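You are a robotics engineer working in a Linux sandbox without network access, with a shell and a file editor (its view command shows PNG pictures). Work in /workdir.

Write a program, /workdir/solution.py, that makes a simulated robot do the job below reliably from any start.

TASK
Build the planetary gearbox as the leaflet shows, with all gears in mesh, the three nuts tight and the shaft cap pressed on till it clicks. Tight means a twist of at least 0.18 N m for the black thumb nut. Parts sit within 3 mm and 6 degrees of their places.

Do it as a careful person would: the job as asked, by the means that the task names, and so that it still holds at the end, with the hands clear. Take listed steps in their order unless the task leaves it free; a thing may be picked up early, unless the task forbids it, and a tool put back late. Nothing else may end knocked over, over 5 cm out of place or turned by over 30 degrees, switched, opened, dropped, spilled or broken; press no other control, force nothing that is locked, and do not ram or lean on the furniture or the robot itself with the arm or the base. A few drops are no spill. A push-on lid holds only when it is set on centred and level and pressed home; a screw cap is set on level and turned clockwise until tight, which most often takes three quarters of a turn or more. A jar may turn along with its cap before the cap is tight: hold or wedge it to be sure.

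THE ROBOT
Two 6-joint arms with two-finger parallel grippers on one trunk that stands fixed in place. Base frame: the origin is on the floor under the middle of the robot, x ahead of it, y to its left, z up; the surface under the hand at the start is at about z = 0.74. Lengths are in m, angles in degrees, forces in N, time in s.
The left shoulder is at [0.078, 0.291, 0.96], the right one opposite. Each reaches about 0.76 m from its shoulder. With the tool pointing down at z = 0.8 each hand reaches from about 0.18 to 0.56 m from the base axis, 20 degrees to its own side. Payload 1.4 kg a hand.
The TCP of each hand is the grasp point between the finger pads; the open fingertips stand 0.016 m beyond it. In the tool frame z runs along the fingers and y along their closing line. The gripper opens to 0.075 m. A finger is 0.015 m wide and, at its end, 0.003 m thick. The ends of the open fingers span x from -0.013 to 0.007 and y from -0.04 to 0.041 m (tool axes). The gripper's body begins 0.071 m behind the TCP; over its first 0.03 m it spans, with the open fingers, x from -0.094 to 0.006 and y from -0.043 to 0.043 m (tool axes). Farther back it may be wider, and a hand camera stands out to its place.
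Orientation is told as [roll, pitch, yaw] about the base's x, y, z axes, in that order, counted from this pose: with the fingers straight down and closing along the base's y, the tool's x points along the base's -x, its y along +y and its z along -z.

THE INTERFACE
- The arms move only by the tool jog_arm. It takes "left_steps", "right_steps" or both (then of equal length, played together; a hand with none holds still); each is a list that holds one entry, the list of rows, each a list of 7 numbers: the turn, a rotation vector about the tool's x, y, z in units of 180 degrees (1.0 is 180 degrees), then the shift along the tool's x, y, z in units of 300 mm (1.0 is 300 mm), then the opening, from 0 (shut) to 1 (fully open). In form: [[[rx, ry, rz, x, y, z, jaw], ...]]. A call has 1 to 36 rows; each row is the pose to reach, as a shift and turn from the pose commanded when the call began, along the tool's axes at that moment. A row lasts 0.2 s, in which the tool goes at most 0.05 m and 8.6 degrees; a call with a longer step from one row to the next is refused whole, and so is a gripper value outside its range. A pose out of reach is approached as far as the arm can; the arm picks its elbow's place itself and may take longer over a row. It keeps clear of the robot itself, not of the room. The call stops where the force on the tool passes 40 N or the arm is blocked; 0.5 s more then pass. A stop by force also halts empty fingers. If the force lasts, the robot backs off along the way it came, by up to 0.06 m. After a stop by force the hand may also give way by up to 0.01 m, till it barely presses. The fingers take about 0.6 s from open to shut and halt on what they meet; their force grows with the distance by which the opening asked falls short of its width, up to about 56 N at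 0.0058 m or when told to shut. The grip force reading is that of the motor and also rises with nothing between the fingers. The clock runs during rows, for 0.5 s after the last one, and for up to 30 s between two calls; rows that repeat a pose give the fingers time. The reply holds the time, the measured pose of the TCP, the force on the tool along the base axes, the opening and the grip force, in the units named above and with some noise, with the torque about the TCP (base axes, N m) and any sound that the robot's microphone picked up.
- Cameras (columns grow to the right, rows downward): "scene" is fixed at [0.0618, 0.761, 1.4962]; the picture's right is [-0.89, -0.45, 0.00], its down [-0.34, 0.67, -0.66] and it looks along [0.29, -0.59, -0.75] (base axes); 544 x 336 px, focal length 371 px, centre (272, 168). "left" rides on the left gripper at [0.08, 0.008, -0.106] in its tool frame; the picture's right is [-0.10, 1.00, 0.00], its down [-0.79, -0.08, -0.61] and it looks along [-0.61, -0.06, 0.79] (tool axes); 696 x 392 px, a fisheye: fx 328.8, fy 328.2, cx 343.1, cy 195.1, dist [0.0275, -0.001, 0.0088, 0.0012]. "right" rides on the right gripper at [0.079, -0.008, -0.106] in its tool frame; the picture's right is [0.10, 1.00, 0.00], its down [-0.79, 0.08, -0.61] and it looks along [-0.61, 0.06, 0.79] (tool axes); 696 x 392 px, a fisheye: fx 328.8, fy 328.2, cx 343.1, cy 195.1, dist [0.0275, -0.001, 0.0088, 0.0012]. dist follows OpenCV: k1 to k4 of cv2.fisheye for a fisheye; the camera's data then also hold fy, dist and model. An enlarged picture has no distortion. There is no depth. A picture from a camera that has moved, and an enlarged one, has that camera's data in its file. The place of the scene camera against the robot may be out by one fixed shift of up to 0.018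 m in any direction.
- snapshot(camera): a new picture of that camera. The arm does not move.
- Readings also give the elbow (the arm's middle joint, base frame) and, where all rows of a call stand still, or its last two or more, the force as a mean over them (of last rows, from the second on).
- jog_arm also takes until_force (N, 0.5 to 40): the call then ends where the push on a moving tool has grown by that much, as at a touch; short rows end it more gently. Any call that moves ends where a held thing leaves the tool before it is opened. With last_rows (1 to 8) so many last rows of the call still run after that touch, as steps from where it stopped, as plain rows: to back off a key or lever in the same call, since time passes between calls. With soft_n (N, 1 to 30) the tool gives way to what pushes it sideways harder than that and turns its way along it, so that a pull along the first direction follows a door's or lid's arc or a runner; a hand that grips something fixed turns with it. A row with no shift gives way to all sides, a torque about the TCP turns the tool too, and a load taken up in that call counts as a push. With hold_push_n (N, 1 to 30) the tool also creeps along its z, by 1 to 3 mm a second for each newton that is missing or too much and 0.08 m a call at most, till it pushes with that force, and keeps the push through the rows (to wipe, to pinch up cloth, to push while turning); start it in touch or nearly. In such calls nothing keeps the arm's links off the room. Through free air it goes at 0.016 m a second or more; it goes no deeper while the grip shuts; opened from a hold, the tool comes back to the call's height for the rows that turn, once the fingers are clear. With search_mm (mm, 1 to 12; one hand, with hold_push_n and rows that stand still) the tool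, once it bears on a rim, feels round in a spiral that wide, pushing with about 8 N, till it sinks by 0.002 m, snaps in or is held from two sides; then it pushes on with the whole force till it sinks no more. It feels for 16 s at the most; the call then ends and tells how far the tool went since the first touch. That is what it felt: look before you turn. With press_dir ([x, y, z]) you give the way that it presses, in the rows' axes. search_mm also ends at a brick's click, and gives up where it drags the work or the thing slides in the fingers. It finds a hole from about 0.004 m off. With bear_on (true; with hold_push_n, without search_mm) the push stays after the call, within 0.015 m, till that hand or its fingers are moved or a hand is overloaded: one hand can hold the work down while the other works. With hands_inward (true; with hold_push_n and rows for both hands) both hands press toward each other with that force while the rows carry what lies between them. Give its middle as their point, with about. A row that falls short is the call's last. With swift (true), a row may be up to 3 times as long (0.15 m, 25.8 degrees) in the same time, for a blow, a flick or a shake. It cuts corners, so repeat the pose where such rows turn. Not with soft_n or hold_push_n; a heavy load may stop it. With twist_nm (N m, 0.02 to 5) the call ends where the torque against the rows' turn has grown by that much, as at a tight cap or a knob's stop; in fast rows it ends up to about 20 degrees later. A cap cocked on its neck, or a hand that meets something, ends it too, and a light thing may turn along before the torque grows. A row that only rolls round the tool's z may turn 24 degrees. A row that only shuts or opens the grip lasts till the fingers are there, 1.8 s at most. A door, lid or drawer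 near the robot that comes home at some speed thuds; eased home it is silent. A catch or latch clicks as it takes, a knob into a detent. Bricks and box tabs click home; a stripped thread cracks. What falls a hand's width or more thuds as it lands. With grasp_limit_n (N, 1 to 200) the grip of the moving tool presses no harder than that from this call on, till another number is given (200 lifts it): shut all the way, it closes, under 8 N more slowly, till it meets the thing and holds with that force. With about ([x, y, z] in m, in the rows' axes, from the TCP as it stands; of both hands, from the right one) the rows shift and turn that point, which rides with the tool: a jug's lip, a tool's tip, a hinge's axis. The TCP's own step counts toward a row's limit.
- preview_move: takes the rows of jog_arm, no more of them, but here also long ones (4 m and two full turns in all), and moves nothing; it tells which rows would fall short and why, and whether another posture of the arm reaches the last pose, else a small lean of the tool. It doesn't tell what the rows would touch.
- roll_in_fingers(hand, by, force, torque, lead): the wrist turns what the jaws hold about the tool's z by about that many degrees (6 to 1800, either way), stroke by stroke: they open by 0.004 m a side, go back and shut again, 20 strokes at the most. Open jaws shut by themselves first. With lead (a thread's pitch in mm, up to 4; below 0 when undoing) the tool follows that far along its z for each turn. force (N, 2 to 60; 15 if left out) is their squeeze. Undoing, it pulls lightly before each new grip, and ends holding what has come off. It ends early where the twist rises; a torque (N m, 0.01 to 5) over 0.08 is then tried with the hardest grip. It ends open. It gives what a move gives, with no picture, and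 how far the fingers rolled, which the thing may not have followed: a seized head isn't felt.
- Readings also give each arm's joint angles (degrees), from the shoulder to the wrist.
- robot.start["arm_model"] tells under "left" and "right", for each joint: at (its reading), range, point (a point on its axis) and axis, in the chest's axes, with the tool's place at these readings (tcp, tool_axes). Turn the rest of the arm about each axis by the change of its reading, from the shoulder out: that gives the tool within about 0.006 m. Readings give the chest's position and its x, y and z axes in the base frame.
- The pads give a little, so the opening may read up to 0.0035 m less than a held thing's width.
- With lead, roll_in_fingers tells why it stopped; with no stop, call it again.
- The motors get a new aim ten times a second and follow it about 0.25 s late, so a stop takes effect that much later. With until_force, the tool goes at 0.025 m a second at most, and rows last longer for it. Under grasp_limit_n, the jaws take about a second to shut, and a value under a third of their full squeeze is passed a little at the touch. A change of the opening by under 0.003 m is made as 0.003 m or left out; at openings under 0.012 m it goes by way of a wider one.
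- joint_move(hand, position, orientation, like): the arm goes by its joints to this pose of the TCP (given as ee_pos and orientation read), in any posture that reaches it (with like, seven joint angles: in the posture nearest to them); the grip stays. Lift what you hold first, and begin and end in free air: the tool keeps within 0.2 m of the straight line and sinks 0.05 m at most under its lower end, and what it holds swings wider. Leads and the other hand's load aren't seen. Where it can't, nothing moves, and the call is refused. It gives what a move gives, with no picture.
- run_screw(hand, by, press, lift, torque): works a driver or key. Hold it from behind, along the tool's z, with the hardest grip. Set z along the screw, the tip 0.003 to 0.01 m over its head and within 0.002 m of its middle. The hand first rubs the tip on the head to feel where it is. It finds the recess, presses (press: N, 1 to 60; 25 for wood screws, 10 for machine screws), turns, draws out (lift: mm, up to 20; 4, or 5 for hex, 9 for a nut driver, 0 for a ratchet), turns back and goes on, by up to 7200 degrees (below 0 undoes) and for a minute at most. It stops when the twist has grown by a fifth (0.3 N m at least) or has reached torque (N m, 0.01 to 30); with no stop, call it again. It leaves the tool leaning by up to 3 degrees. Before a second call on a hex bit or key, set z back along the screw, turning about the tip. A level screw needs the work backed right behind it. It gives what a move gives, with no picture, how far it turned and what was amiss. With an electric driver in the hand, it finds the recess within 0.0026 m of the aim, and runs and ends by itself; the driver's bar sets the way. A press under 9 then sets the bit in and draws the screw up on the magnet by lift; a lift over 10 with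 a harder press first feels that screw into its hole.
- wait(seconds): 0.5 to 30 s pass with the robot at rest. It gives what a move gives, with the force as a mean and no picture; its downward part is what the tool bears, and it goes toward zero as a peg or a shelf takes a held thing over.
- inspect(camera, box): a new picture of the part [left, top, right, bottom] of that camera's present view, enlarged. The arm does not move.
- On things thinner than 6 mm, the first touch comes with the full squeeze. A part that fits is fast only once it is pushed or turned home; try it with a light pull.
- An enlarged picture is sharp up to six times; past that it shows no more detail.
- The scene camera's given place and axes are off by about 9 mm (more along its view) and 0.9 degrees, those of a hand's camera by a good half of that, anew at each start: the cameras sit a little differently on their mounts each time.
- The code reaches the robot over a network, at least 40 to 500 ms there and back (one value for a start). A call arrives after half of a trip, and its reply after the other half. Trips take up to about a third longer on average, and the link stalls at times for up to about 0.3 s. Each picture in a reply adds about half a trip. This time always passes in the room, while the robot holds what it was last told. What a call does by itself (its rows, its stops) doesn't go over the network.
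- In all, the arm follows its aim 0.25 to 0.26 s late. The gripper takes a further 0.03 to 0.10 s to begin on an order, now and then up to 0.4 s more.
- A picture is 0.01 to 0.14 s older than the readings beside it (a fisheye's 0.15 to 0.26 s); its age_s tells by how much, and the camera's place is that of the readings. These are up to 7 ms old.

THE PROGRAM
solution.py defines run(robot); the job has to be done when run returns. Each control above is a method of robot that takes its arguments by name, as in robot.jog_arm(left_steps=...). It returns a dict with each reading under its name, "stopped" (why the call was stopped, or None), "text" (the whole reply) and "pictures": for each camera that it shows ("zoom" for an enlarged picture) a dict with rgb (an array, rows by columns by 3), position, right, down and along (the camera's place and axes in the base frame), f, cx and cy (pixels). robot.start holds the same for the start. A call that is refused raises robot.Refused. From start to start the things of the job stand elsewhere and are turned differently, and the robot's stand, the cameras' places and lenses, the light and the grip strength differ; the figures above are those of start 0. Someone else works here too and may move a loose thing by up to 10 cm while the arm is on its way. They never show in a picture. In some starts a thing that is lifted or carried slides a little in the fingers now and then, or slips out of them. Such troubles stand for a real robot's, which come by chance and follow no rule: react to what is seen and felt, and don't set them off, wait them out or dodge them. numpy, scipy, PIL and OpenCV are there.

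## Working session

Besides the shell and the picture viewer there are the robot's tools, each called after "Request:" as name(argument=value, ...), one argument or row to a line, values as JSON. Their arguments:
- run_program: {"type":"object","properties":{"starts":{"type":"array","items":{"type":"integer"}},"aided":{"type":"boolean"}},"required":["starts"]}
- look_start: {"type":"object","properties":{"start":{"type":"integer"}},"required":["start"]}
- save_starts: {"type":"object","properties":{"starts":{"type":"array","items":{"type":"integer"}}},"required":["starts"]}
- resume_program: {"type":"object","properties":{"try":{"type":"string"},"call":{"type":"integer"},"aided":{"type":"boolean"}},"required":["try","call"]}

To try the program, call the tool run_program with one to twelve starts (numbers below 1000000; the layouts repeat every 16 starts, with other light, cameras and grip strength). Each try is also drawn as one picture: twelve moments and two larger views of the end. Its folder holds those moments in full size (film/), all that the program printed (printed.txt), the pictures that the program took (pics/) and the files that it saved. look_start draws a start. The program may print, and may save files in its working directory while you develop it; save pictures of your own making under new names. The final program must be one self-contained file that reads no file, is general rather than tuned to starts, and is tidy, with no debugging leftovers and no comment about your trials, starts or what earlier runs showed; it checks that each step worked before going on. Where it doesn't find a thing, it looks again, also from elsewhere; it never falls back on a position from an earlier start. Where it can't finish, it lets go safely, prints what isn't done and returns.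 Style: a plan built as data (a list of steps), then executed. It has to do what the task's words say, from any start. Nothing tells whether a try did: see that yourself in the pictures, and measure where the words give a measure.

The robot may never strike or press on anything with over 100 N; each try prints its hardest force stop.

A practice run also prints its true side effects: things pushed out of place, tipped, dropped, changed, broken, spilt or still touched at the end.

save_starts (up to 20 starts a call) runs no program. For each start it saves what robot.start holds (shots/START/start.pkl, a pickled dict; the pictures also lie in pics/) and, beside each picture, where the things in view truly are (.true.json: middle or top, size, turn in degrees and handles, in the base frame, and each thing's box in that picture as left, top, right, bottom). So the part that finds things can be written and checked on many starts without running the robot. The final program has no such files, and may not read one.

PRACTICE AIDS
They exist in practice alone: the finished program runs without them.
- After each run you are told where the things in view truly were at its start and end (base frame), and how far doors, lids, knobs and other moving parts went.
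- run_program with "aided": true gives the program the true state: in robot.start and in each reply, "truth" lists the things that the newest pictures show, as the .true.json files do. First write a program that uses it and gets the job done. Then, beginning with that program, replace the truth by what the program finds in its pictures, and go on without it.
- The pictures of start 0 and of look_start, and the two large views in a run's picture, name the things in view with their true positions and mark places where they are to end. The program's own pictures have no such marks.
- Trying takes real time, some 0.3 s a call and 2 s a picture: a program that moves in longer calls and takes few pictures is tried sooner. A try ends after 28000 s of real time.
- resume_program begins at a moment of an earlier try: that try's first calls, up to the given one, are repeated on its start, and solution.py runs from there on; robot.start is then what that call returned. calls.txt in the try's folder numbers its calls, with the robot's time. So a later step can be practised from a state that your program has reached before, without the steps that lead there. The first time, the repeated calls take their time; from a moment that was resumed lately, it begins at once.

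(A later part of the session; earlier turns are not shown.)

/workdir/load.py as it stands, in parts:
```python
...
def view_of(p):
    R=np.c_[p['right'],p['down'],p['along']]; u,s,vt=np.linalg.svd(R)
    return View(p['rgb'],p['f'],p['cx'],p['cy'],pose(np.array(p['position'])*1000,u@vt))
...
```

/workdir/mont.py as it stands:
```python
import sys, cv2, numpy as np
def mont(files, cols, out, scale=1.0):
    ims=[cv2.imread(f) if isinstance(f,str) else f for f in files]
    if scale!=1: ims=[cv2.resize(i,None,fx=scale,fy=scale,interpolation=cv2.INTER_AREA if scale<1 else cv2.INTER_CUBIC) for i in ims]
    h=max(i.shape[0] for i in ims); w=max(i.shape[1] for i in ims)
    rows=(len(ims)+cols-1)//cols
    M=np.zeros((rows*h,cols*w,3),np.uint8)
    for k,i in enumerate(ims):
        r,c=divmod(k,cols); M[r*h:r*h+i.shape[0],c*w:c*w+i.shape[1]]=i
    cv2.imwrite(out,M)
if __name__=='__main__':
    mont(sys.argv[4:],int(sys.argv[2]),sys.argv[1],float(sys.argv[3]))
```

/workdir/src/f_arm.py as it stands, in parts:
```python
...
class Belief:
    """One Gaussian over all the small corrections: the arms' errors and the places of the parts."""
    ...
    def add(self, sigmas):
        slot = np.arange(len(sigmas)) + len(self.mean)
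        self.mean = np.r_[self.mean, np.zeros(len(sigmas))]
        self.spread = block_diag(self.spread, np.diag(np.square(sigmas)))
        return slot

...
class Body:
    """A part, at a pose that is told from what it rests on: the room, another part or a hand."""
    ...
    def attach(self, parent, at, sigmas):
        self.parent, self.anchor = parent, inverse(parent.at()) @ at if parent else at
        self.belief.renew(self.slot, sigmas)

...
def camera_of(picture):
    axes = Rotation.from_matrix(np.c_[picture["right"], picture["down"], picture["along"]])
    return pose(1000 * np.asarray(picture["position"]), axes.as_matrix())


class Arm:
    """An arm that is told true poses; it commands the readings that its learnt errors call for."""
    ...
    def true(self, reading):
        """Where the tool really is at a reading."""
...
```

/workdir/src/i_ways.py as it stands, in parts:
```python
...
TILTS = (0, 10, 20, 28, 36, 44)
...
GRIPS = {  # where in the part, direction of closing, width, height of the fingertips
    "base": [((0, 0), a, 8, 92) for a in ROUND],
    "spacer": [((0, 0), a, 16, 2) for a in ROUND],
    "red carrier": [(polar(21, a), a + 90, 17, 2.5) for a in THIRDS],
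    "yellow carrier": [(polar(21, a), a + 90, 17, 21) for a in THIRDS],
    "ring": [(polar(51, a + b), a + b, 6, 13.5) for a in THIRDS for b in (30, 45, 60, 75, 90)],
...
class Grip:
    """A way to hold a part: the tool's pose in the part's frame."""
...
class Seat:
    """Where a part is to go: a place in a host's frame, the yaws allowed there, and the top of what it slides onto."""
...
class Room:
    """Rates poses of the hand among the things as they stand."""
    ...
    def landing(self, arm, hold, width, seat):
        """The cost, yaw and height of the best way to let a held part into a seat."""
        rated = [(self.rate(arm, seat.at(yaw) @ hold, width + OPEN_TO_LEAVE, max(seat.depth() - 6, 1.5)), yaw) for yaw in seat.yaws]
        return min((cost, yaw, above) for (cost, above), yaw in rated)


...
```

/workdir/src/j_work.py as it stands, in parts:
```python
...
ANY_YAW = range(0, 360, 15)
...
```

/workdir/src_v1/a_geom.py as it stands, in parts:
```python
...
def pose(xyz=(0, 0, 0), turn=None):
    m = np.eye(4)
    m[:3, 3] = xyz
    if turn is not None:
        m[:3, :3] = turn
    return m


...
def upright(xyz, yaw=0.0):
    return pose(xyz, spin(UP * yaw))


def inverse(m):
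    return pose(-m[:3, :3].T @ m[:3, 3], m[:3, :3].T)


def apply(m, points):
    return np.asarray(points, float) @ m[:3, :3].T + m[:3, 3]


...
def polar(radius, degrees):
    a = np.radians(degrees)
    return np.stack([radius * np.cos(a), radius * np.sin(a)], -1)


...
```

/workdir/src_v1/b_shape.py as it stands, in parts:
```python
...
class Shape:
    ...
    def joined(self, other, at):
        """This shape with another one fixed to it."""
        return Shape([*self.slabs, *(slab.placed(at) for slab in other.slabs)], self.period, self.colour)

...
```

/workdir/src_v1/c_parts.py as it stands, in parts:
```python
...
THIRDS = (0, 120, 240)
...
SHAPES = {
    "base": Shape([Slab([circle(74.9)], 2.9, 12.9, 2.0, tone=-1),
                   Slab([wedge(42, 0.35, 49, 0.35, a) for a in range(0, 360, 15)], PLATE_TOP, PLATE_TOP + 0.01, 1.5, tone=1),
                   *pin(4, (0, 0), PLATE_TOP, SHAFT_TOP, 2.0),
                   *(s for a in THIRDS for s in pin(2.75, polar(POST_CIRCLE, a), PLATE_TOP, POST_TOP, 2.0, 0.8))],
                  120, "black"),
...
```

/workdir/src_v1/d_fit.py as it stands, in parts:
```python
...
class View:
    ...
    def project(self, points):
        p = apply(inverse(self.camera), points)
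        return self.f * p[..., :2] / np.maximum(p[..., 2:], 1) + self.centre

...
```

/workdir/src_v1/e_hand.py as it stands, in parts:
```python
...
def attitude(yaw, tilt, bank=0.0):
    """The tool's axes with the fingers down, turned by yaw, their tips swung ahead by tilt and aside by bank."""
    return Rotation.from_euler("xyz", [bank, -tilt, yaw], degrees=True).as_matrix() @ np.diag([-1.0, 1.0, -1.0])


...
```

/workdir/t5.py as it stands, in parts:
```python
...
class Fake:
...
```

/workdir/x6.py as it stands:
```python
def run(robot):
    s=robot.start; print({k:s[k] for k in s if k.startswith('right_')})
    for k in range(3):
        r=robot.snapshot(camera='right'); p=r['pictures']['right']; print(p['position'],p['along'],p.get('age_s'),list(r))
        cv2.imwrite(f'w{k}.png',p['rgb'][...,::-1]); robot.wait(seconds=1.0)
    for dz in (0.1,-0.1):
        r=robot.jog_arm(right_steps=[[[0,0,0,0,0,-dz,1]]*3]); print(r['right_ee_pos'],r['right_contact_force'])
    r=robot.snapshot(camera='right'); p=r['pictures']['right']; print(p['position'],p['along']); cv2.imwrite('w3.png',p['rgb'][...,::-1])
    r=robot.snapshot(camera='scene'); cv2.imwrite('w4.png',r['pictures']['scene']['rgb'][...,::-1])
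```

View /tmp/m.png

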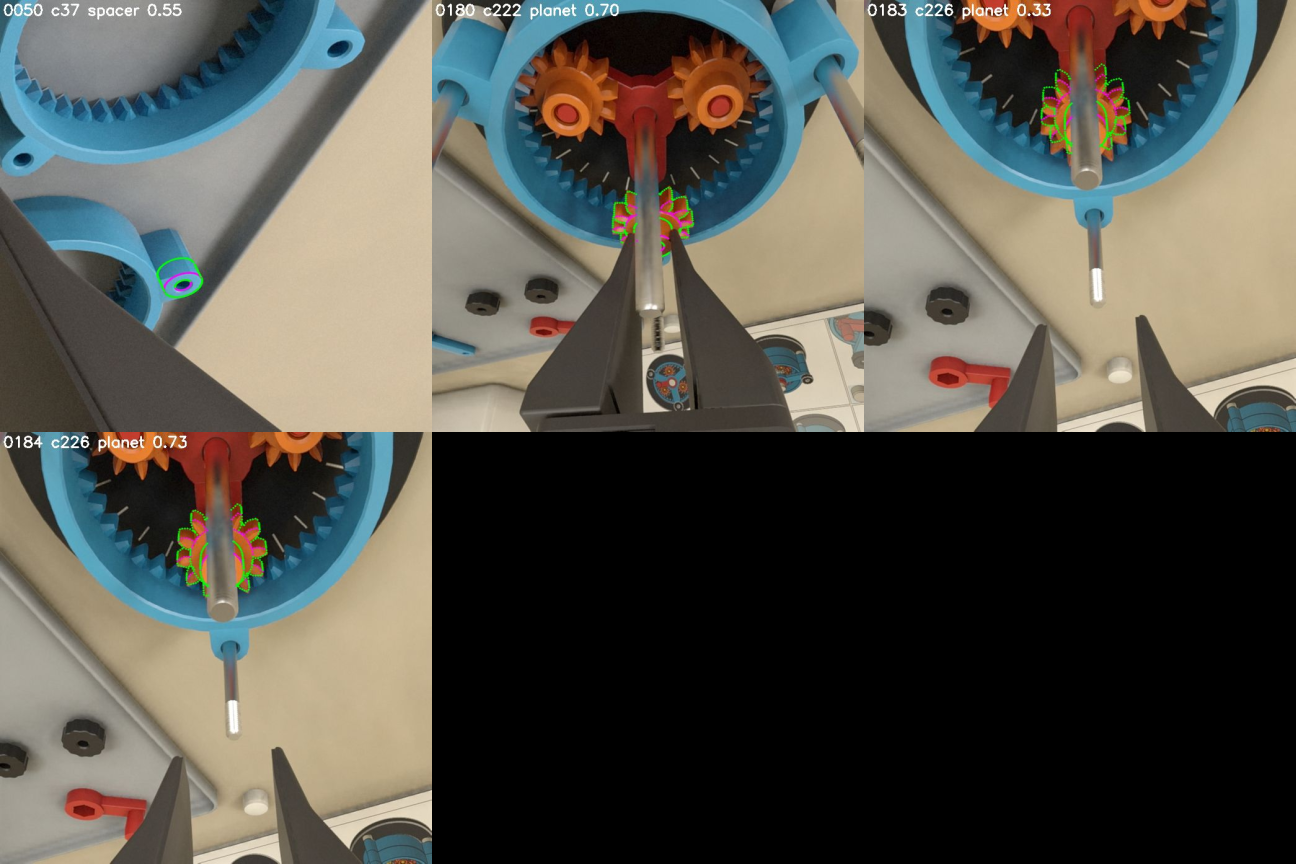

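```bash
cd /workdir && cat t5.py | head -15 && cat > t12.py <<'E'
from load import *
from t5 import Fake
import time
dlog=lambda *a:None
B=Belief(); arms=[Arm(Fake(0),s,B) for s in ('left','right')]
for a in arms: B.mean[a.errors]=[8,0,-3,0,-0.9,0,0,0.5,0,2,0,0,1,0]
def mk(kind,at,shape=None):
    b=Body(B,kind); b.attach(None,at,np.zeros(6))
    if shape: b.shape=shape
    return b
S0=SHAPES['base']; S1=S0
for a in THIRDS: S1=S1.joined(SHAPES['spacer'],upright((*polar(62,a),14)))
S1=S1.joined(SHAPES['ring'],upright((0,0,24))); S2=S1.joined(SHAPES['ring'],upright((0,0,52))); S3=S2.joined(SHAPES['bridge'],upright((0,0,80)))
def best(room,arm,kind,seat):
    out=(np.inf,0,0)
    for t in TILTS:
        c0=((t-10)/12)**2
        if c0>out[0] and t>10: break
        xy,cl,w,tips=GRIPS[kind][0]
        g=Grip(xy,cl,w,tips,t); c,yaw,above=room.landing(arm,g.hold,w,seat)
        if c+c0<out[0]: out=(c+c0,above,t)
    return out
if __name__=='__main__':
  for x,y in ((340,160),(420,95),(420,160)):
    print('BASE',x,y)
    for beta in range(0,120,20):
        base=mk('base',upright((x,y,740),beta),S1); room=Room([base]); line=f'b{beta:3d} lower:'
        for g in range(0,120,20):
            r=[[best(room,a,'planet',Seat(None,np.r_[polar(30,g+k)+(x,y),764],ANY_YAW,782)) for a in arms] for k in THIRDS]
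            line+=f' g{g}:'+'/'.join('%.1f'%min(max(q[i][0] for q in r),99) for i in (0,1))+'(%.0f)'%max(min(q)[1] for q in r)
        room=Room([mk('base',upright((x,y,740),beta),S0)])
        r=[[best(room,a,'spacer',Seat(None,np.r_[polar(62,beta+k)+(x,y),754],ANY_YAW,840)) for a in arms[:1]] for k in THIRDS]
        line+=' sp %.1f(%.0f)'%max(q[0][:2] for q in r)
        room=Room([mk('base',upright((x,y,740),beta),S3),mk('sun',upright((x,y,792)))])
        r=[[best(room,a,'nut',Seat(None,np.r_[polar(62,beta+k)+(x,y),834],ANY_YAW,840)) for a in arms] for k in THIRDS]
        line+=' nut '+'/'.join('%.1f'%min(max(q[i][0] for q in r),99) for i in (0,1))
        print(line,flush=True)
E
time python t12.py
```

```text
from load import *
class Fake:
    def __init__(s,k): s.start=pickle.load(open(f'shots/{k}/start.pkl','rb'))
    def snapshot(s,camera): return s.start
COL=dict(red=(0,0,255),orange=(0,140,255),yellow=(0,255,255),blue=(255,100,0),white=(255,255,255),black=(255,0,255))
def show(o,sp):
    im=(255*(o.rgb[...,::-1]/255)**0.7).astype(np.uint8); im[~o.valid]//=3
    for c,w,p in sp:
        q=(apply(o.camera,p)[:2]-GROUND[0,0,:2])/CELL; cv2.circle(im,(int(q[1]),int(q[0])),int(w/2/CELL+3),COL[c],1,cv2.LINE_AA)
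    return im[::-1,::-1]
if __name__=='__main__':
    ims=[]
    for k in map(int,sys.argv[2:]):
        a=Arm(Fake(k),sys.argv[1],Belief()); o=Overview(a); sp=o.spots(); ims.append(np.ascontiguousarray(show(o,sp)[60:,40:-40]))
    mont(ims,2,'v/m.png',1)
BASE 340 160
b  0 lower: g0:0.8/7.1(5) g20:6.4/7.1(12) g40:0.9/6.4(6) g60:0.8/6.4(5) g80:0.9/6.4(6) g100:1.7/7.5(12) sp 1.9(14) nut 0.0/2.5
b 20 lower: g0:1.6/9.4(11) g20:0.8/99.0(6) g40:1.5/6.4(10) g60:0.7/9.4(5) g80:0.8/6.4(6) g100:0.9/7.6(7) sp 1.9(14) nut 0.0/4.7
b 40 lower: g0:0.7/9.4(5) g20:1.4/7.0(10) g40:0.9/99.0(6) g60:1.5/99.0(11) g80:0.9/99.0(6) g100:0.9/7.4(6) sp 1.9(14) nut 0.0/4.7
b 60 lower: g0:0.8/7.1(5) g20:0.9/99.0(6) g40:1.7/6.4(12) g60:0.8/6.4(5) g80:6.6/6.4(10) g100:0.9/99.0(6) sp 1.9(14) nut 0.0/4.7
b 80 lower: g0:0.7/9.4(5) g20:0.8/7.0(6) g40:0.9/99.0(7) g60:1.6/99.0(11) g80:0.8/99.0(6) g100:1.5/7.6(10) sp 1.9(14) nut 0.0/4.7
b100 lower: g0:1.5/9.4(11) g20:0.9/7.0(6) g40:0.9/6.4(6) g60:0.7/9.4(5) g80:1.4/6.4(10) g100:0.9/99.0(6) sp 1.9(14) nut 0.0/4.7
BASE 420 95
b  0 lower: g0:0.8/10.7(5) g20:6.4/6.4(12) g40:0.9/6.4(6) g60:0.8/6.4(5) g80:0.9/6.4(6) g100:1.7/6.7(12) sp 1.9(14) nut 0.0/2.9
b 20 lower: g0:1.6/10.4(11) g20:0.8/99.0(6) g40:1.5/6.4(10) g60:0.7/9.4(5) g80:0.8/6.4(6) g100:0.9/6.7(7) sp 1.9(14) nut 0.0/4.7
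b 40 lower: g0:0.7/10.4(5) g20:1.4/6.4(10) g40:0.9/6.4(6) g60:1.5/9.7(11) g80:0.9/99.0(6) g100:0.9/6.7(6) sp 1.9(14) nut 0.0/4.7
b 60 lower: g0:0.8/10.4(5) g20:0.9/99.0(6) g40:2.1/6.4(12) g60:0.8/7.7(5) g80:6.4/6.4(10) g100:0.9/6.7(6) sp 1.9(14) nut 0.0/4.7
b 80 lower: g0:0.7/10.4(5) g20:0.8/6.4(6) g40:0.9/6.4(7) g60:1.6/99.0(11) g80:0.8/99.0(6) g100:1.5/6.7(10) sp 1.9(14) nut 0.0/4.7
b100 lower: g0:1.5/10.4(11) g20:0.9/6.4(6) g40:0.9/6.4(6) g60:0.7/9.4(5) g80:1.4/6.4(10) g100:0.9/6.7(6) sp 1.9(14) nut 0.0/2.6
BASE 420 160
b  0 lower: g0:0.8/99.0(5) g20:6.4/99.0(12) g40:0.9/7.0(6) g60:0.8/7.0(5) g80:0.9/11.1(6) g100:1.7/99.0(12) sp 1.9(14) nut 0.0/7.8
b 20 lower: g0:1.6/99.0(11) g20:0.8/99.0(6) g40:1.5/7.0(10) g60:0.7/99.0(5) g80:0.8/11.2(6) g100:0.9/99.0(7) sp 1.9(14) nut 0.0/8.0
b 40 lower: g0:0.7/99.0(5) g20:1.4/12.3(10) g40:0.9/99.0(6) g60:1.5/99.0(11) g80:0.9/99.0(6) g100:0.9/99.0(6) sp 1.9(14) nut 0.0/8.2
b 60 lower: g0:0.8/99.0(5) g20:0.9/99.0(6) g40:1.7/7.0(12) g60:0.8/99.0(5) g80:6.4/11.1(12) g100:0.9/99.0(6) sp 1.9(14) nut 0.0/8.2
b 80 lower: g0:0.7/99.0(5) g20:0.8/99.0(6) g40:0.9/99.0(7) g60:1.6/99.0(11) g80:0.8/99.0(6) g100:1.5/99.0(10) sp 1.9(14) nut 0.0/8.0
b100 lower: g0:1.5/99.0(11) g20:0.9/12.3(6) g40:0.9/7.0(6) g60:0.7/9.4(5) g80:1.4/99.0(10) g100:0.9/99.0(6) sp 1.9(14) nut 0.0/8.0
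real	2m23.377s
user	2m19.574s
sys	0m0.172s
```

```bash
cd /workdir && cat > t13.py <<'E'
from t12 import *
xy,cl,w,tips=GRIPS['planet'][0]
for x,y in ((420,95),):
  for t in (10,20,28):
    print('tilt',t); G=Grip(xy,cl,w,tips,t)
    for beta in range(0,120,20):
        base=mk('base',upright((x,y,740),beta),S1); room=Room([base]); line=f'b{beta:3d}'
        for g in (0,30,45,60,75,90):
            r=[room.landing(arms[0],G.hold,w,Seat(None,np.r_[polar(30,beta+g+k)+(x,y),764],np.arange(0,360,30)+3*g,782)) for k in THIRDS]
            line+=f'  +{g}:'+'/'.join('%.0f'%(q[2] if q[0]<99 else 99) for q in r)+'(%.1f)'%min(99,max(q[0] for q in r))
        print(line,flush=True)
E
time python t13.py
```

```text
tilt 10
b  0  +0:5/0/0(0.8)  +30:11/0/11(1.6)  +45:5/0/5(0.7)  +60:0/0/5(0.8)  +75:0/0/5(0.7)  +90:0/0/11(1.5)
b 20  +0:7/0/7(1.0)  +30:8/99/8(99.0)  +45:0/0/7(1.0)  +60:0/0/7(1.0)  +75:0/0/7(1.1)  +90:0/0/10(1.4)
b 40  +0:8/0/8(1.1)  +30:0/0/9(1.3)  +45:0/0/7(1.0)  +60:0/0/8(1.1)  +75:0/0/7(1.1)  +90:99/8/8(99.0)
b 60  +0:0/0/5(0.8)  +30:0/0/11(1.6)  +45:0/0/5(0.7)  +60:0/0/5(0.8)  +75:0/5/5(0.7)  +90:0/11/11(1.5)
b 80  +0:0/0/7(1.0)  +30:99/8/8(99.0)  +45:0/7/7(1.0)  +60:0/7/7(1.0)  +75:0/7/7(1.1)  +90:0/10/0(1.4)
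b100  +0:0/0/8(1.1)  +30:0/0/9(1.3)  +45:0/7/7(1.0)  +60:0/8/8(1.1)  +75:0/7/7(1.1)  +90:99/8/8(99.0)
tilt 20
b  0  +0:11/1/1(1.6)  +30:11/99/11(99.0)  +45:11/0/11(1.6)  +60:0/0/11(1.6)  +75:0/0/11(1.6)  +90:99/99/11(99.0)
b 20  +0:11/2/11(1.6)  +30:11/99/11(99.0)  +45:1/1/11(1.6)  +60:2/2/11(1.6)  +75:2/2/11(1.6)  +90:99/99/99(99.0)
b 40  +0:11/3/11(1.6)  +30:99/99/99(99.0)  +45:2/2/11(1.6)  +60:3/3/11(1.6)  +75:2/2/11(1.6)  +90:99/11/11(99.0)
b 60  +0:1/1/11(1.6)  +30:99/99/11(99.0)  +45:0/0/11(1.6)  +60:0/0/11(1.6)  +75:0/11/11(1.6)  +90:99/11/11(99.0)
b 80  +0:2/2/11(1.6)  +30:99/11/11(99.0)  +45:1/11/11(1.6)  +60:2/11/11(1.6)  +75:2/11/11(1.6)  +90:99/99/99(99.0)
b100  +0:3/3/11(1.6)  +30:99/99/99(99.0)  +45:2/11/11(1.6)  +60:3/11/11(1.6)  +75:2/11/11(1.6)  +90:99/11/11(99.0)
tilt 28
b  0  +0:99/3/3(99.0)  +30:99/99/99(99.0)  +45:99/3/99(99.0)  +60:3/3/99(99.0)  +75:2/2/99(99.0)  +90:99/99/99(99.0)
b 20  +0:99/5/99(99.0)  +30:99/99/99(99.0)  +45:5/5/99(99.0)  +60:5/5/99(99.0)  +75:5/5/99(99.0)  +90:99/99/99(99.0)
b 40  +0:99/4/99(99.0)  +30:99/99/99(99.0)  +45:5/5/99(99.0)  +60:4/4/99(99.0)  +75:5/5/99(99.0)  +90:99/99/99(99.0)
b 60  +0:3/3/99(99.0)  +30:99/99/99(99.0)  +45:3/3/99(99.0)  +60:3/3/99(99.0)  +75:2/99/99(99.0)  +90:99/99/99(99.0)
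b 80  +0:5/5/99(99.0)  +30:99/99/99(99.0)  +45:5/99/99(99.0)  +60:5/99/99(99.0)  +75:5/99/99(99.0)  +90:99/99/99(99.0)
b100  +0:4/4/99(99.0)  +30:99/99/99(99.0)  +45:5/99/99(99.0)  +60:4/99/99(99.0)  +75:5/99/99(99.0)  +90:99/99/99(99.0)
real	0m12.501s
user	0m12.127s
sys	0m0.139s
```

```bash
cd /workdir && cat > t14.py <<'E'
from load import *
from t5 import Fake
ims=[]
for k in range(16):
    p=Fake(k).start['pictures']['scene']; v=view_of(p)
    G=np.stack(np.meshgrid(np.arange(720,380,-1.1),np.arange(160,-320,-1.1),[748],indexing='ij'),-1)[:,:,0]
    im=cv2.remap(p['rgb'],v.project(G).astype(np.float32),None,cv2.INTER_CUBIC)[...,::-1].astype(np.float32)
    im=np.ascontiguousarray((255*np.clip(im/np.percentile(im,99),0,1)).astype(np.uint8)); cv2.putText(im,str(k),(5,20),0,0.7,(0,0,255),2); ims.append(im)
mont(ims,4,'v/m.png',0.8)
E
python t14.py
```

```text
(no output)
```

View /workdir/v/m.png

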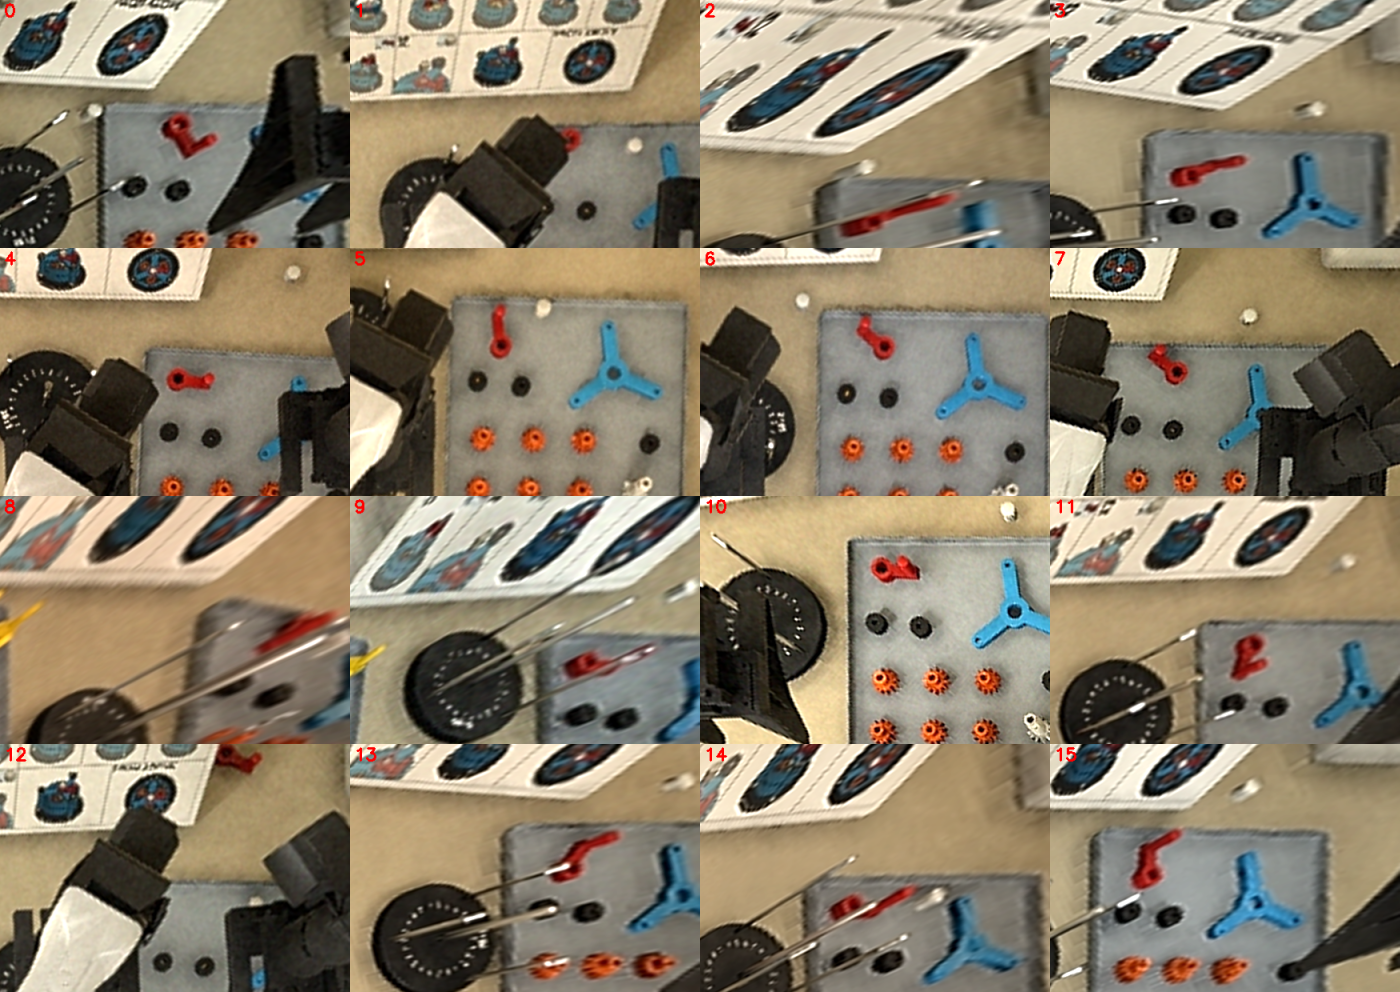

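```bash
cd /workdir && python - <<'E'
import json,glob,numpy as np
for s in range(16):
    d=json.load(open(sorted(glob.glob(f'/workdir/shots/{s}/pics/*scene.true.json'))[0]))
    things=d if isinstance(d,list) else d.get('things',d)
    T={}
    for t in things: T.setdefault(t['name'],[]).append((np.round(np.array(t.get('middle',t.get('top')))*1000).astype(int).tolist(),t.get('turn_deg',t.get('turn'))))
    print(s,'base',T.get('gearbox base'),'crank',T.get('crank handle'),'pl',T['planet gear'][0],'red',T.get('red planet carrier'),[k for k in T if 'cap' in k or 'nut' in k])
E
```

```text
Traceback (most recent call last):
  File "<stdin>", line 6, in <module>
TypeError: unsupported operand type(s) for *: 'NoneType' and 'int'
```

```bash
cd /workdir && python - <<'E'
import json,glob,numpy as np
for s in range(16):
    T={}
    for f in sorted(glob.glob(f'/workdir/shots/{s}/pics/*.true.json')):
        d=json.load(open(f)); things=d if isinstance(d,list) else d.get('things',d)
        if s==0 and not T: print(things[0])
        for t in things:
            k=next((k for k in t if k.startswith(('middle','top'))),None)
            if k: T.setdefault(t['name'],set()).add(tuple(np.round(np.array(t[k])*1000).astype(int).tolist()))
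    print(s,*[f"{n.split()[0]} {sorted(T[n])[0]}" for n in ('gearbox base','crank handle','planet gear','red planet carrier') if n in T],[(k,T[k]) for k in T if 'cap' in k])
E
```

```text
{'name': 'gearbox base', 'centre': [0.459, 0.153, 0.795], 'size': [0.15, 0.15, 0.11], 'yaw': -80.0, 'tilt': 0, 'foot_top_z': [0.74, 0.85], 'box': [290, 123, 397, 253]}
{'name': 'gearbox base', 'centre': [0.459, 0.153, 0.795], 'size': [0.15, 0.15, 0.11], 'yaw': -80.0, 'tilt': 0, 'foot_top_z': [0.74, 0.85], 'box': [613, 144, 699, 244]}
{'name': 'gearbox base', 'centre': [0.459, 0.153, 0.795], 'size': [0.15, 0.15, 0.11], 'yaw': -80.0, 'tilt': 0, 'foot_top_z': [0.74, 0.85], 'box': [223, 114, 277, 172]}
0 []
1 []
2 []
3 []
4 []
5 []
6 []
7 []
8 []
9 []
10 []
11 []
12 []
13 []
14 []
15 []
```

```bash
cd /workdir && python - <<'E'
import json,glob,numpy as np
for s in range(16):
    T={}
    for f in sorted(glob.glob(f'/workdir/shots/{s}/pics/*.true.json')):
        d=json.load(open(f)); things=d if isinstance(d,list) else d.get('things',d)
        for t in things: T.setdefault(t['name'],set()).add((*np.round(np.array(t['centre'])*1000).astype(int).tolist(),int(t['yaw']),t['tilt']))
    print(s,*[f"{n.split()[0]} {sorted(T[n])[0]}" for n in ('gearbox base','crank handle','planet gear','red planet carrier') if n in T],[(k,T[k]) for k in T if 'cap' in k])
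E
```

```text
0 gearbox (459, 153, 795, -80, 0) crank (551, -74, 760, -148, 0) planet (337, -146, 753, -56, 0) red (341, 321, 758, -81, 0) []
1 gearbox (427, 47, 795, -104, 0) crank (515, -128, 760, 121, 0) planet (287, -246, 753, -56, 0) red (292, 272, 758, -84, 0) []
2 gearbox (342, 107, 795, 15, 0) crank (440, -76, 760, -70, 0) planet (237, -196, 753, -56, 0) red (258, 319, 758, -80, 0) []
3 gearbox (381, 172, 795, -8, 0) crank (489, -30, 760, -68, 0) planet (287, -146, 753, -56, 0) red (299, 358, 758, -81, 0) []
4 gearbox (511, 107, 795, -160, 0) crank (543, -90, 760, -98, 0) planet (321, -192, 753, -60, 0) red (330, 287, 758, -81, 0) []
5 gearbox (580, 160, 795, -19, 0) crank (591, -41, 760, 6, 0) planet (380, -148, 753, -58, 0) red (380, 371, 758, -87, 0) []
6 gearbox (482, 90, 795, 8, 0) crank (605, -93, 760, 51, 0) planet (387, -196, 753, -56, 0) red (405, 331, 758, -88, 0) []
7 gearbox (487, 207, 795, -95, 0) crank (558, -10, 760, 49, 0) planet (329, -99, 753, -56, 0) red (330, 434, 758, -90, 0) []
8 gearbox (365, 61, 795, 93, 0) crank (517, -207, 760, 122, 0) planet (280, -241, 753, -66, 0) red (307, 234, 758, -79, 0) []
9 gearbox (469, 1, 795, -103, 0) crank (502, -179, 760, -94, 0) planet (287, -296, 753, -56, 0) red (294, 225, 758, -87, 0) []
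10 gearbox (529, 43, 795, -97, 0) crank (602, -129, 760, -94, 0) planet (387, -246, 753, -56, 0) red (406, 230, 758, -78, 0) []
11 gearbox (416, 53, 795, -95, 0) crank (495, -127, 760, 161, 0) planet (287, -246, 753, -56, 0) red (304, 283, 758, -80, 0) []
12 gearbox (388, 109, 795, -87, 0) crank (703, -173, 756, -118, 0) planet (272, -201, 753, -58, 0) red (309, 269, 758, -78, 0) []
13 gearbox (441, 83, 795, 0, 0) crank (546, -98, 760, -35, 0) planet (337, -196, 753, -56, 0) red (338, 303, 758, -82, 0) []
14 gearbox (396, 97, 795, -85, 0) crank (494, -78, 760, -93, 0) planet (279, -63, 753, -89, 0) red (281, 307, 758, -89, 0) []
15 gearbox (419, 213, 795, 82, 0) crank (547, 13, 760, -4, 0) planet (337, -96, 753, -56, 0) red (354, 373, 758, -80, 0) []
```

```bash
cd /workdir
for r in 027_start20 027_start19 014_start16; do grep -hE 'STEP|WAY|lower [0-9]' runs/$r/dev.txt | sed -E 's/^\[[0-9]+ [0-9]+s\] //; s/\[.*//; s/([0-9]\.[0-9])[0-9]+/\1/; s/STEP //; s/WAY //' | tr '\n' ' ' | cut -c1-1500; echo; done
python - <<'E'
from load import *
import json
for run in ('027_start19',):
    j=json.load(open(f'runs/{run}/pics/000_right.json')); print({k:j[k] for k in ('position','age_s') if k in j})
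for k in range(4):
    s=pickle.load(open(f'shots/{k}/start.pkl','rb'))
    for side in ('left','right'):
        if side in s['pictures']:
            b,p,y=s[side+'_orientation']; T=pose(1000*np.array(s[side+'_ee_pos']),attitude(y,-p,b)); print(k,side,(inverse(T)@camera_of(s['pictures'][side]))[:3,3])
T=pose((331.1,144,955.8),attitude(50.7,22.3,3.2)); print(apply(inverse(T),(269.6,47.9,1023.5)))
E
```

```text
0 finding the parts  1 standing the base within reach  ('base', 'left', 20) cost 0.7 2 a spacer on a post  ('spacer', 'left', 10) cost 1.9 lower 78.0  lower 13.2  3 a spacer on a post  ('spacer', 'left', 10) cost 1.9 lower 78.0  lower 13.3  4 a spacer on a post  ('spacer', 'left', 10) cost 1.9 lower 78.0  lower 13.2  5 the red carrier on the shaft  ('red carrier', 'left', 0) cost 2.8 lower 88.0  lower 14.6  6 the lower ring gear  ('ring', 'left', 10) cost 0.3 lower 68.0  lower 1.0  7 a lower planet  ('planet', 'left', 10) cost 0.0 lower 10.0  lower 0.0  8 a lower planet  ('planet', 'right', 10) cost 0.3 lower 10.0  lower 0.0  9 a lower planet  ('planet', 'left', 20) cost 1.5 lower 10.0  lower 4.4  lower 4.4  10 the yellow carrier  ('yellow carrier', 'left', 10) cost 0.0 lower 78.0  lower 0.0  11 the upper ring gear  ('ring', 'left', 10) cost 0.0 11 the upper ring gear 1 ('ring', 'left', 10) cost 0.0 lower 40.0  lower 0.0  12 an upper planet  ('planet', 'right', 10) cost 0.0 lower 10.0  lower 0.0  13 an upper planet  ('planet', 'right', 20) cost 1.0 lower 10.0  lower 2.4  14 an upper planet  ('planet', 'right', 20) cost 1.3 lower 10.0  lower 0.2  15 the sun gear  ('sun', 'right', 10) cost 0.1 lower 50.0  lower 0.0  16 the bridge  ('bridge', 'right', 10) cost 0.0 lower 12.0  lower 0.0  

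0 finding the parts  1 standing the base within reach  ('base', 'left', 10) cost 0.0 2 a spacer on a post  ('spacer', 'left', 10) cost 1.9 lower 78.0  lower 13.1  3 a spacer on a post  ('spacer', 'left', 10) cost 1.9 lower 78.0  lower 12.7  4 a spacer on a post  ('spacer', 'left', 10) cost 1.9 lower 78.0  lower 12.4  5 the red carrier on the shaft  ('red carrier', 'left', 0) cost 2.8 lower 88.0  lower 14.1  6 the lower ring gear  ('ring', 'left', 10) cost 0.3 lower 68.0  lower 1.4  7 a lower planet  ('planet', 'left', 10) cost 0.0 lower 10.0  lower 0.0  8 a lower planet  ('planet', 'left', 10) cost 0.0 lower 10.0  lower 0.0  9 a lower planet  ('planet', 'left', 10) cost 0.8 lower 10.0  lower 5.4  10 the yellow carrier  ('yellow carrier', 'left', 10) cost 0.0 lower 78.0  lower 0.0  11 the upper ring gear  ('ring', 'left', 10) cost 0.0 lower 40.0  lower 0.0  12 an upper planet  ('planet', 'left', 10) cost 0.0 lower 10.0  lower 0.0  13 an upper planet  ('planet', 'right', 20) cost 0.7 13 an upper planet 1 ('planet', 'left', 20) cost 0.7 lower 10.0  lower 1.9  14 an upper planet  ('planet', 'right', 20) cost 0.7 14 an upper planet 1 ('planet', 'right', 20) cost 0.7 14 an upper planet 2 ('planet', 'right', 20) cost 0.7 14 an upper planet 3 ('planet', 'right', 20) cost 0.7 

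12 planet planet right tilt 20 cost 1.7 13 sun sun right tilt 28 cost 2.2 14 bridge bridge right tilt 20 cost 0.7 

{'position': [0.1803, -0.0949, 1.1234], 'age_s': 0.194}
0 left [  78.71    7.49 -105.83]
0 right [  79.69   -6.71 -106.28]
1 left [  79.75    8.14 -105.76]
1 right [  79.79   -8.34 -106.3 ]
2 left [  79.32    8.31 -106.04]
2 right [  80.45   -8.52 -106.44]
3 left [  78.8     7.55 -105.64]
3 right [  79.68   -6.83 -106.34]
[  79.15   -7.36 -106.21]
```

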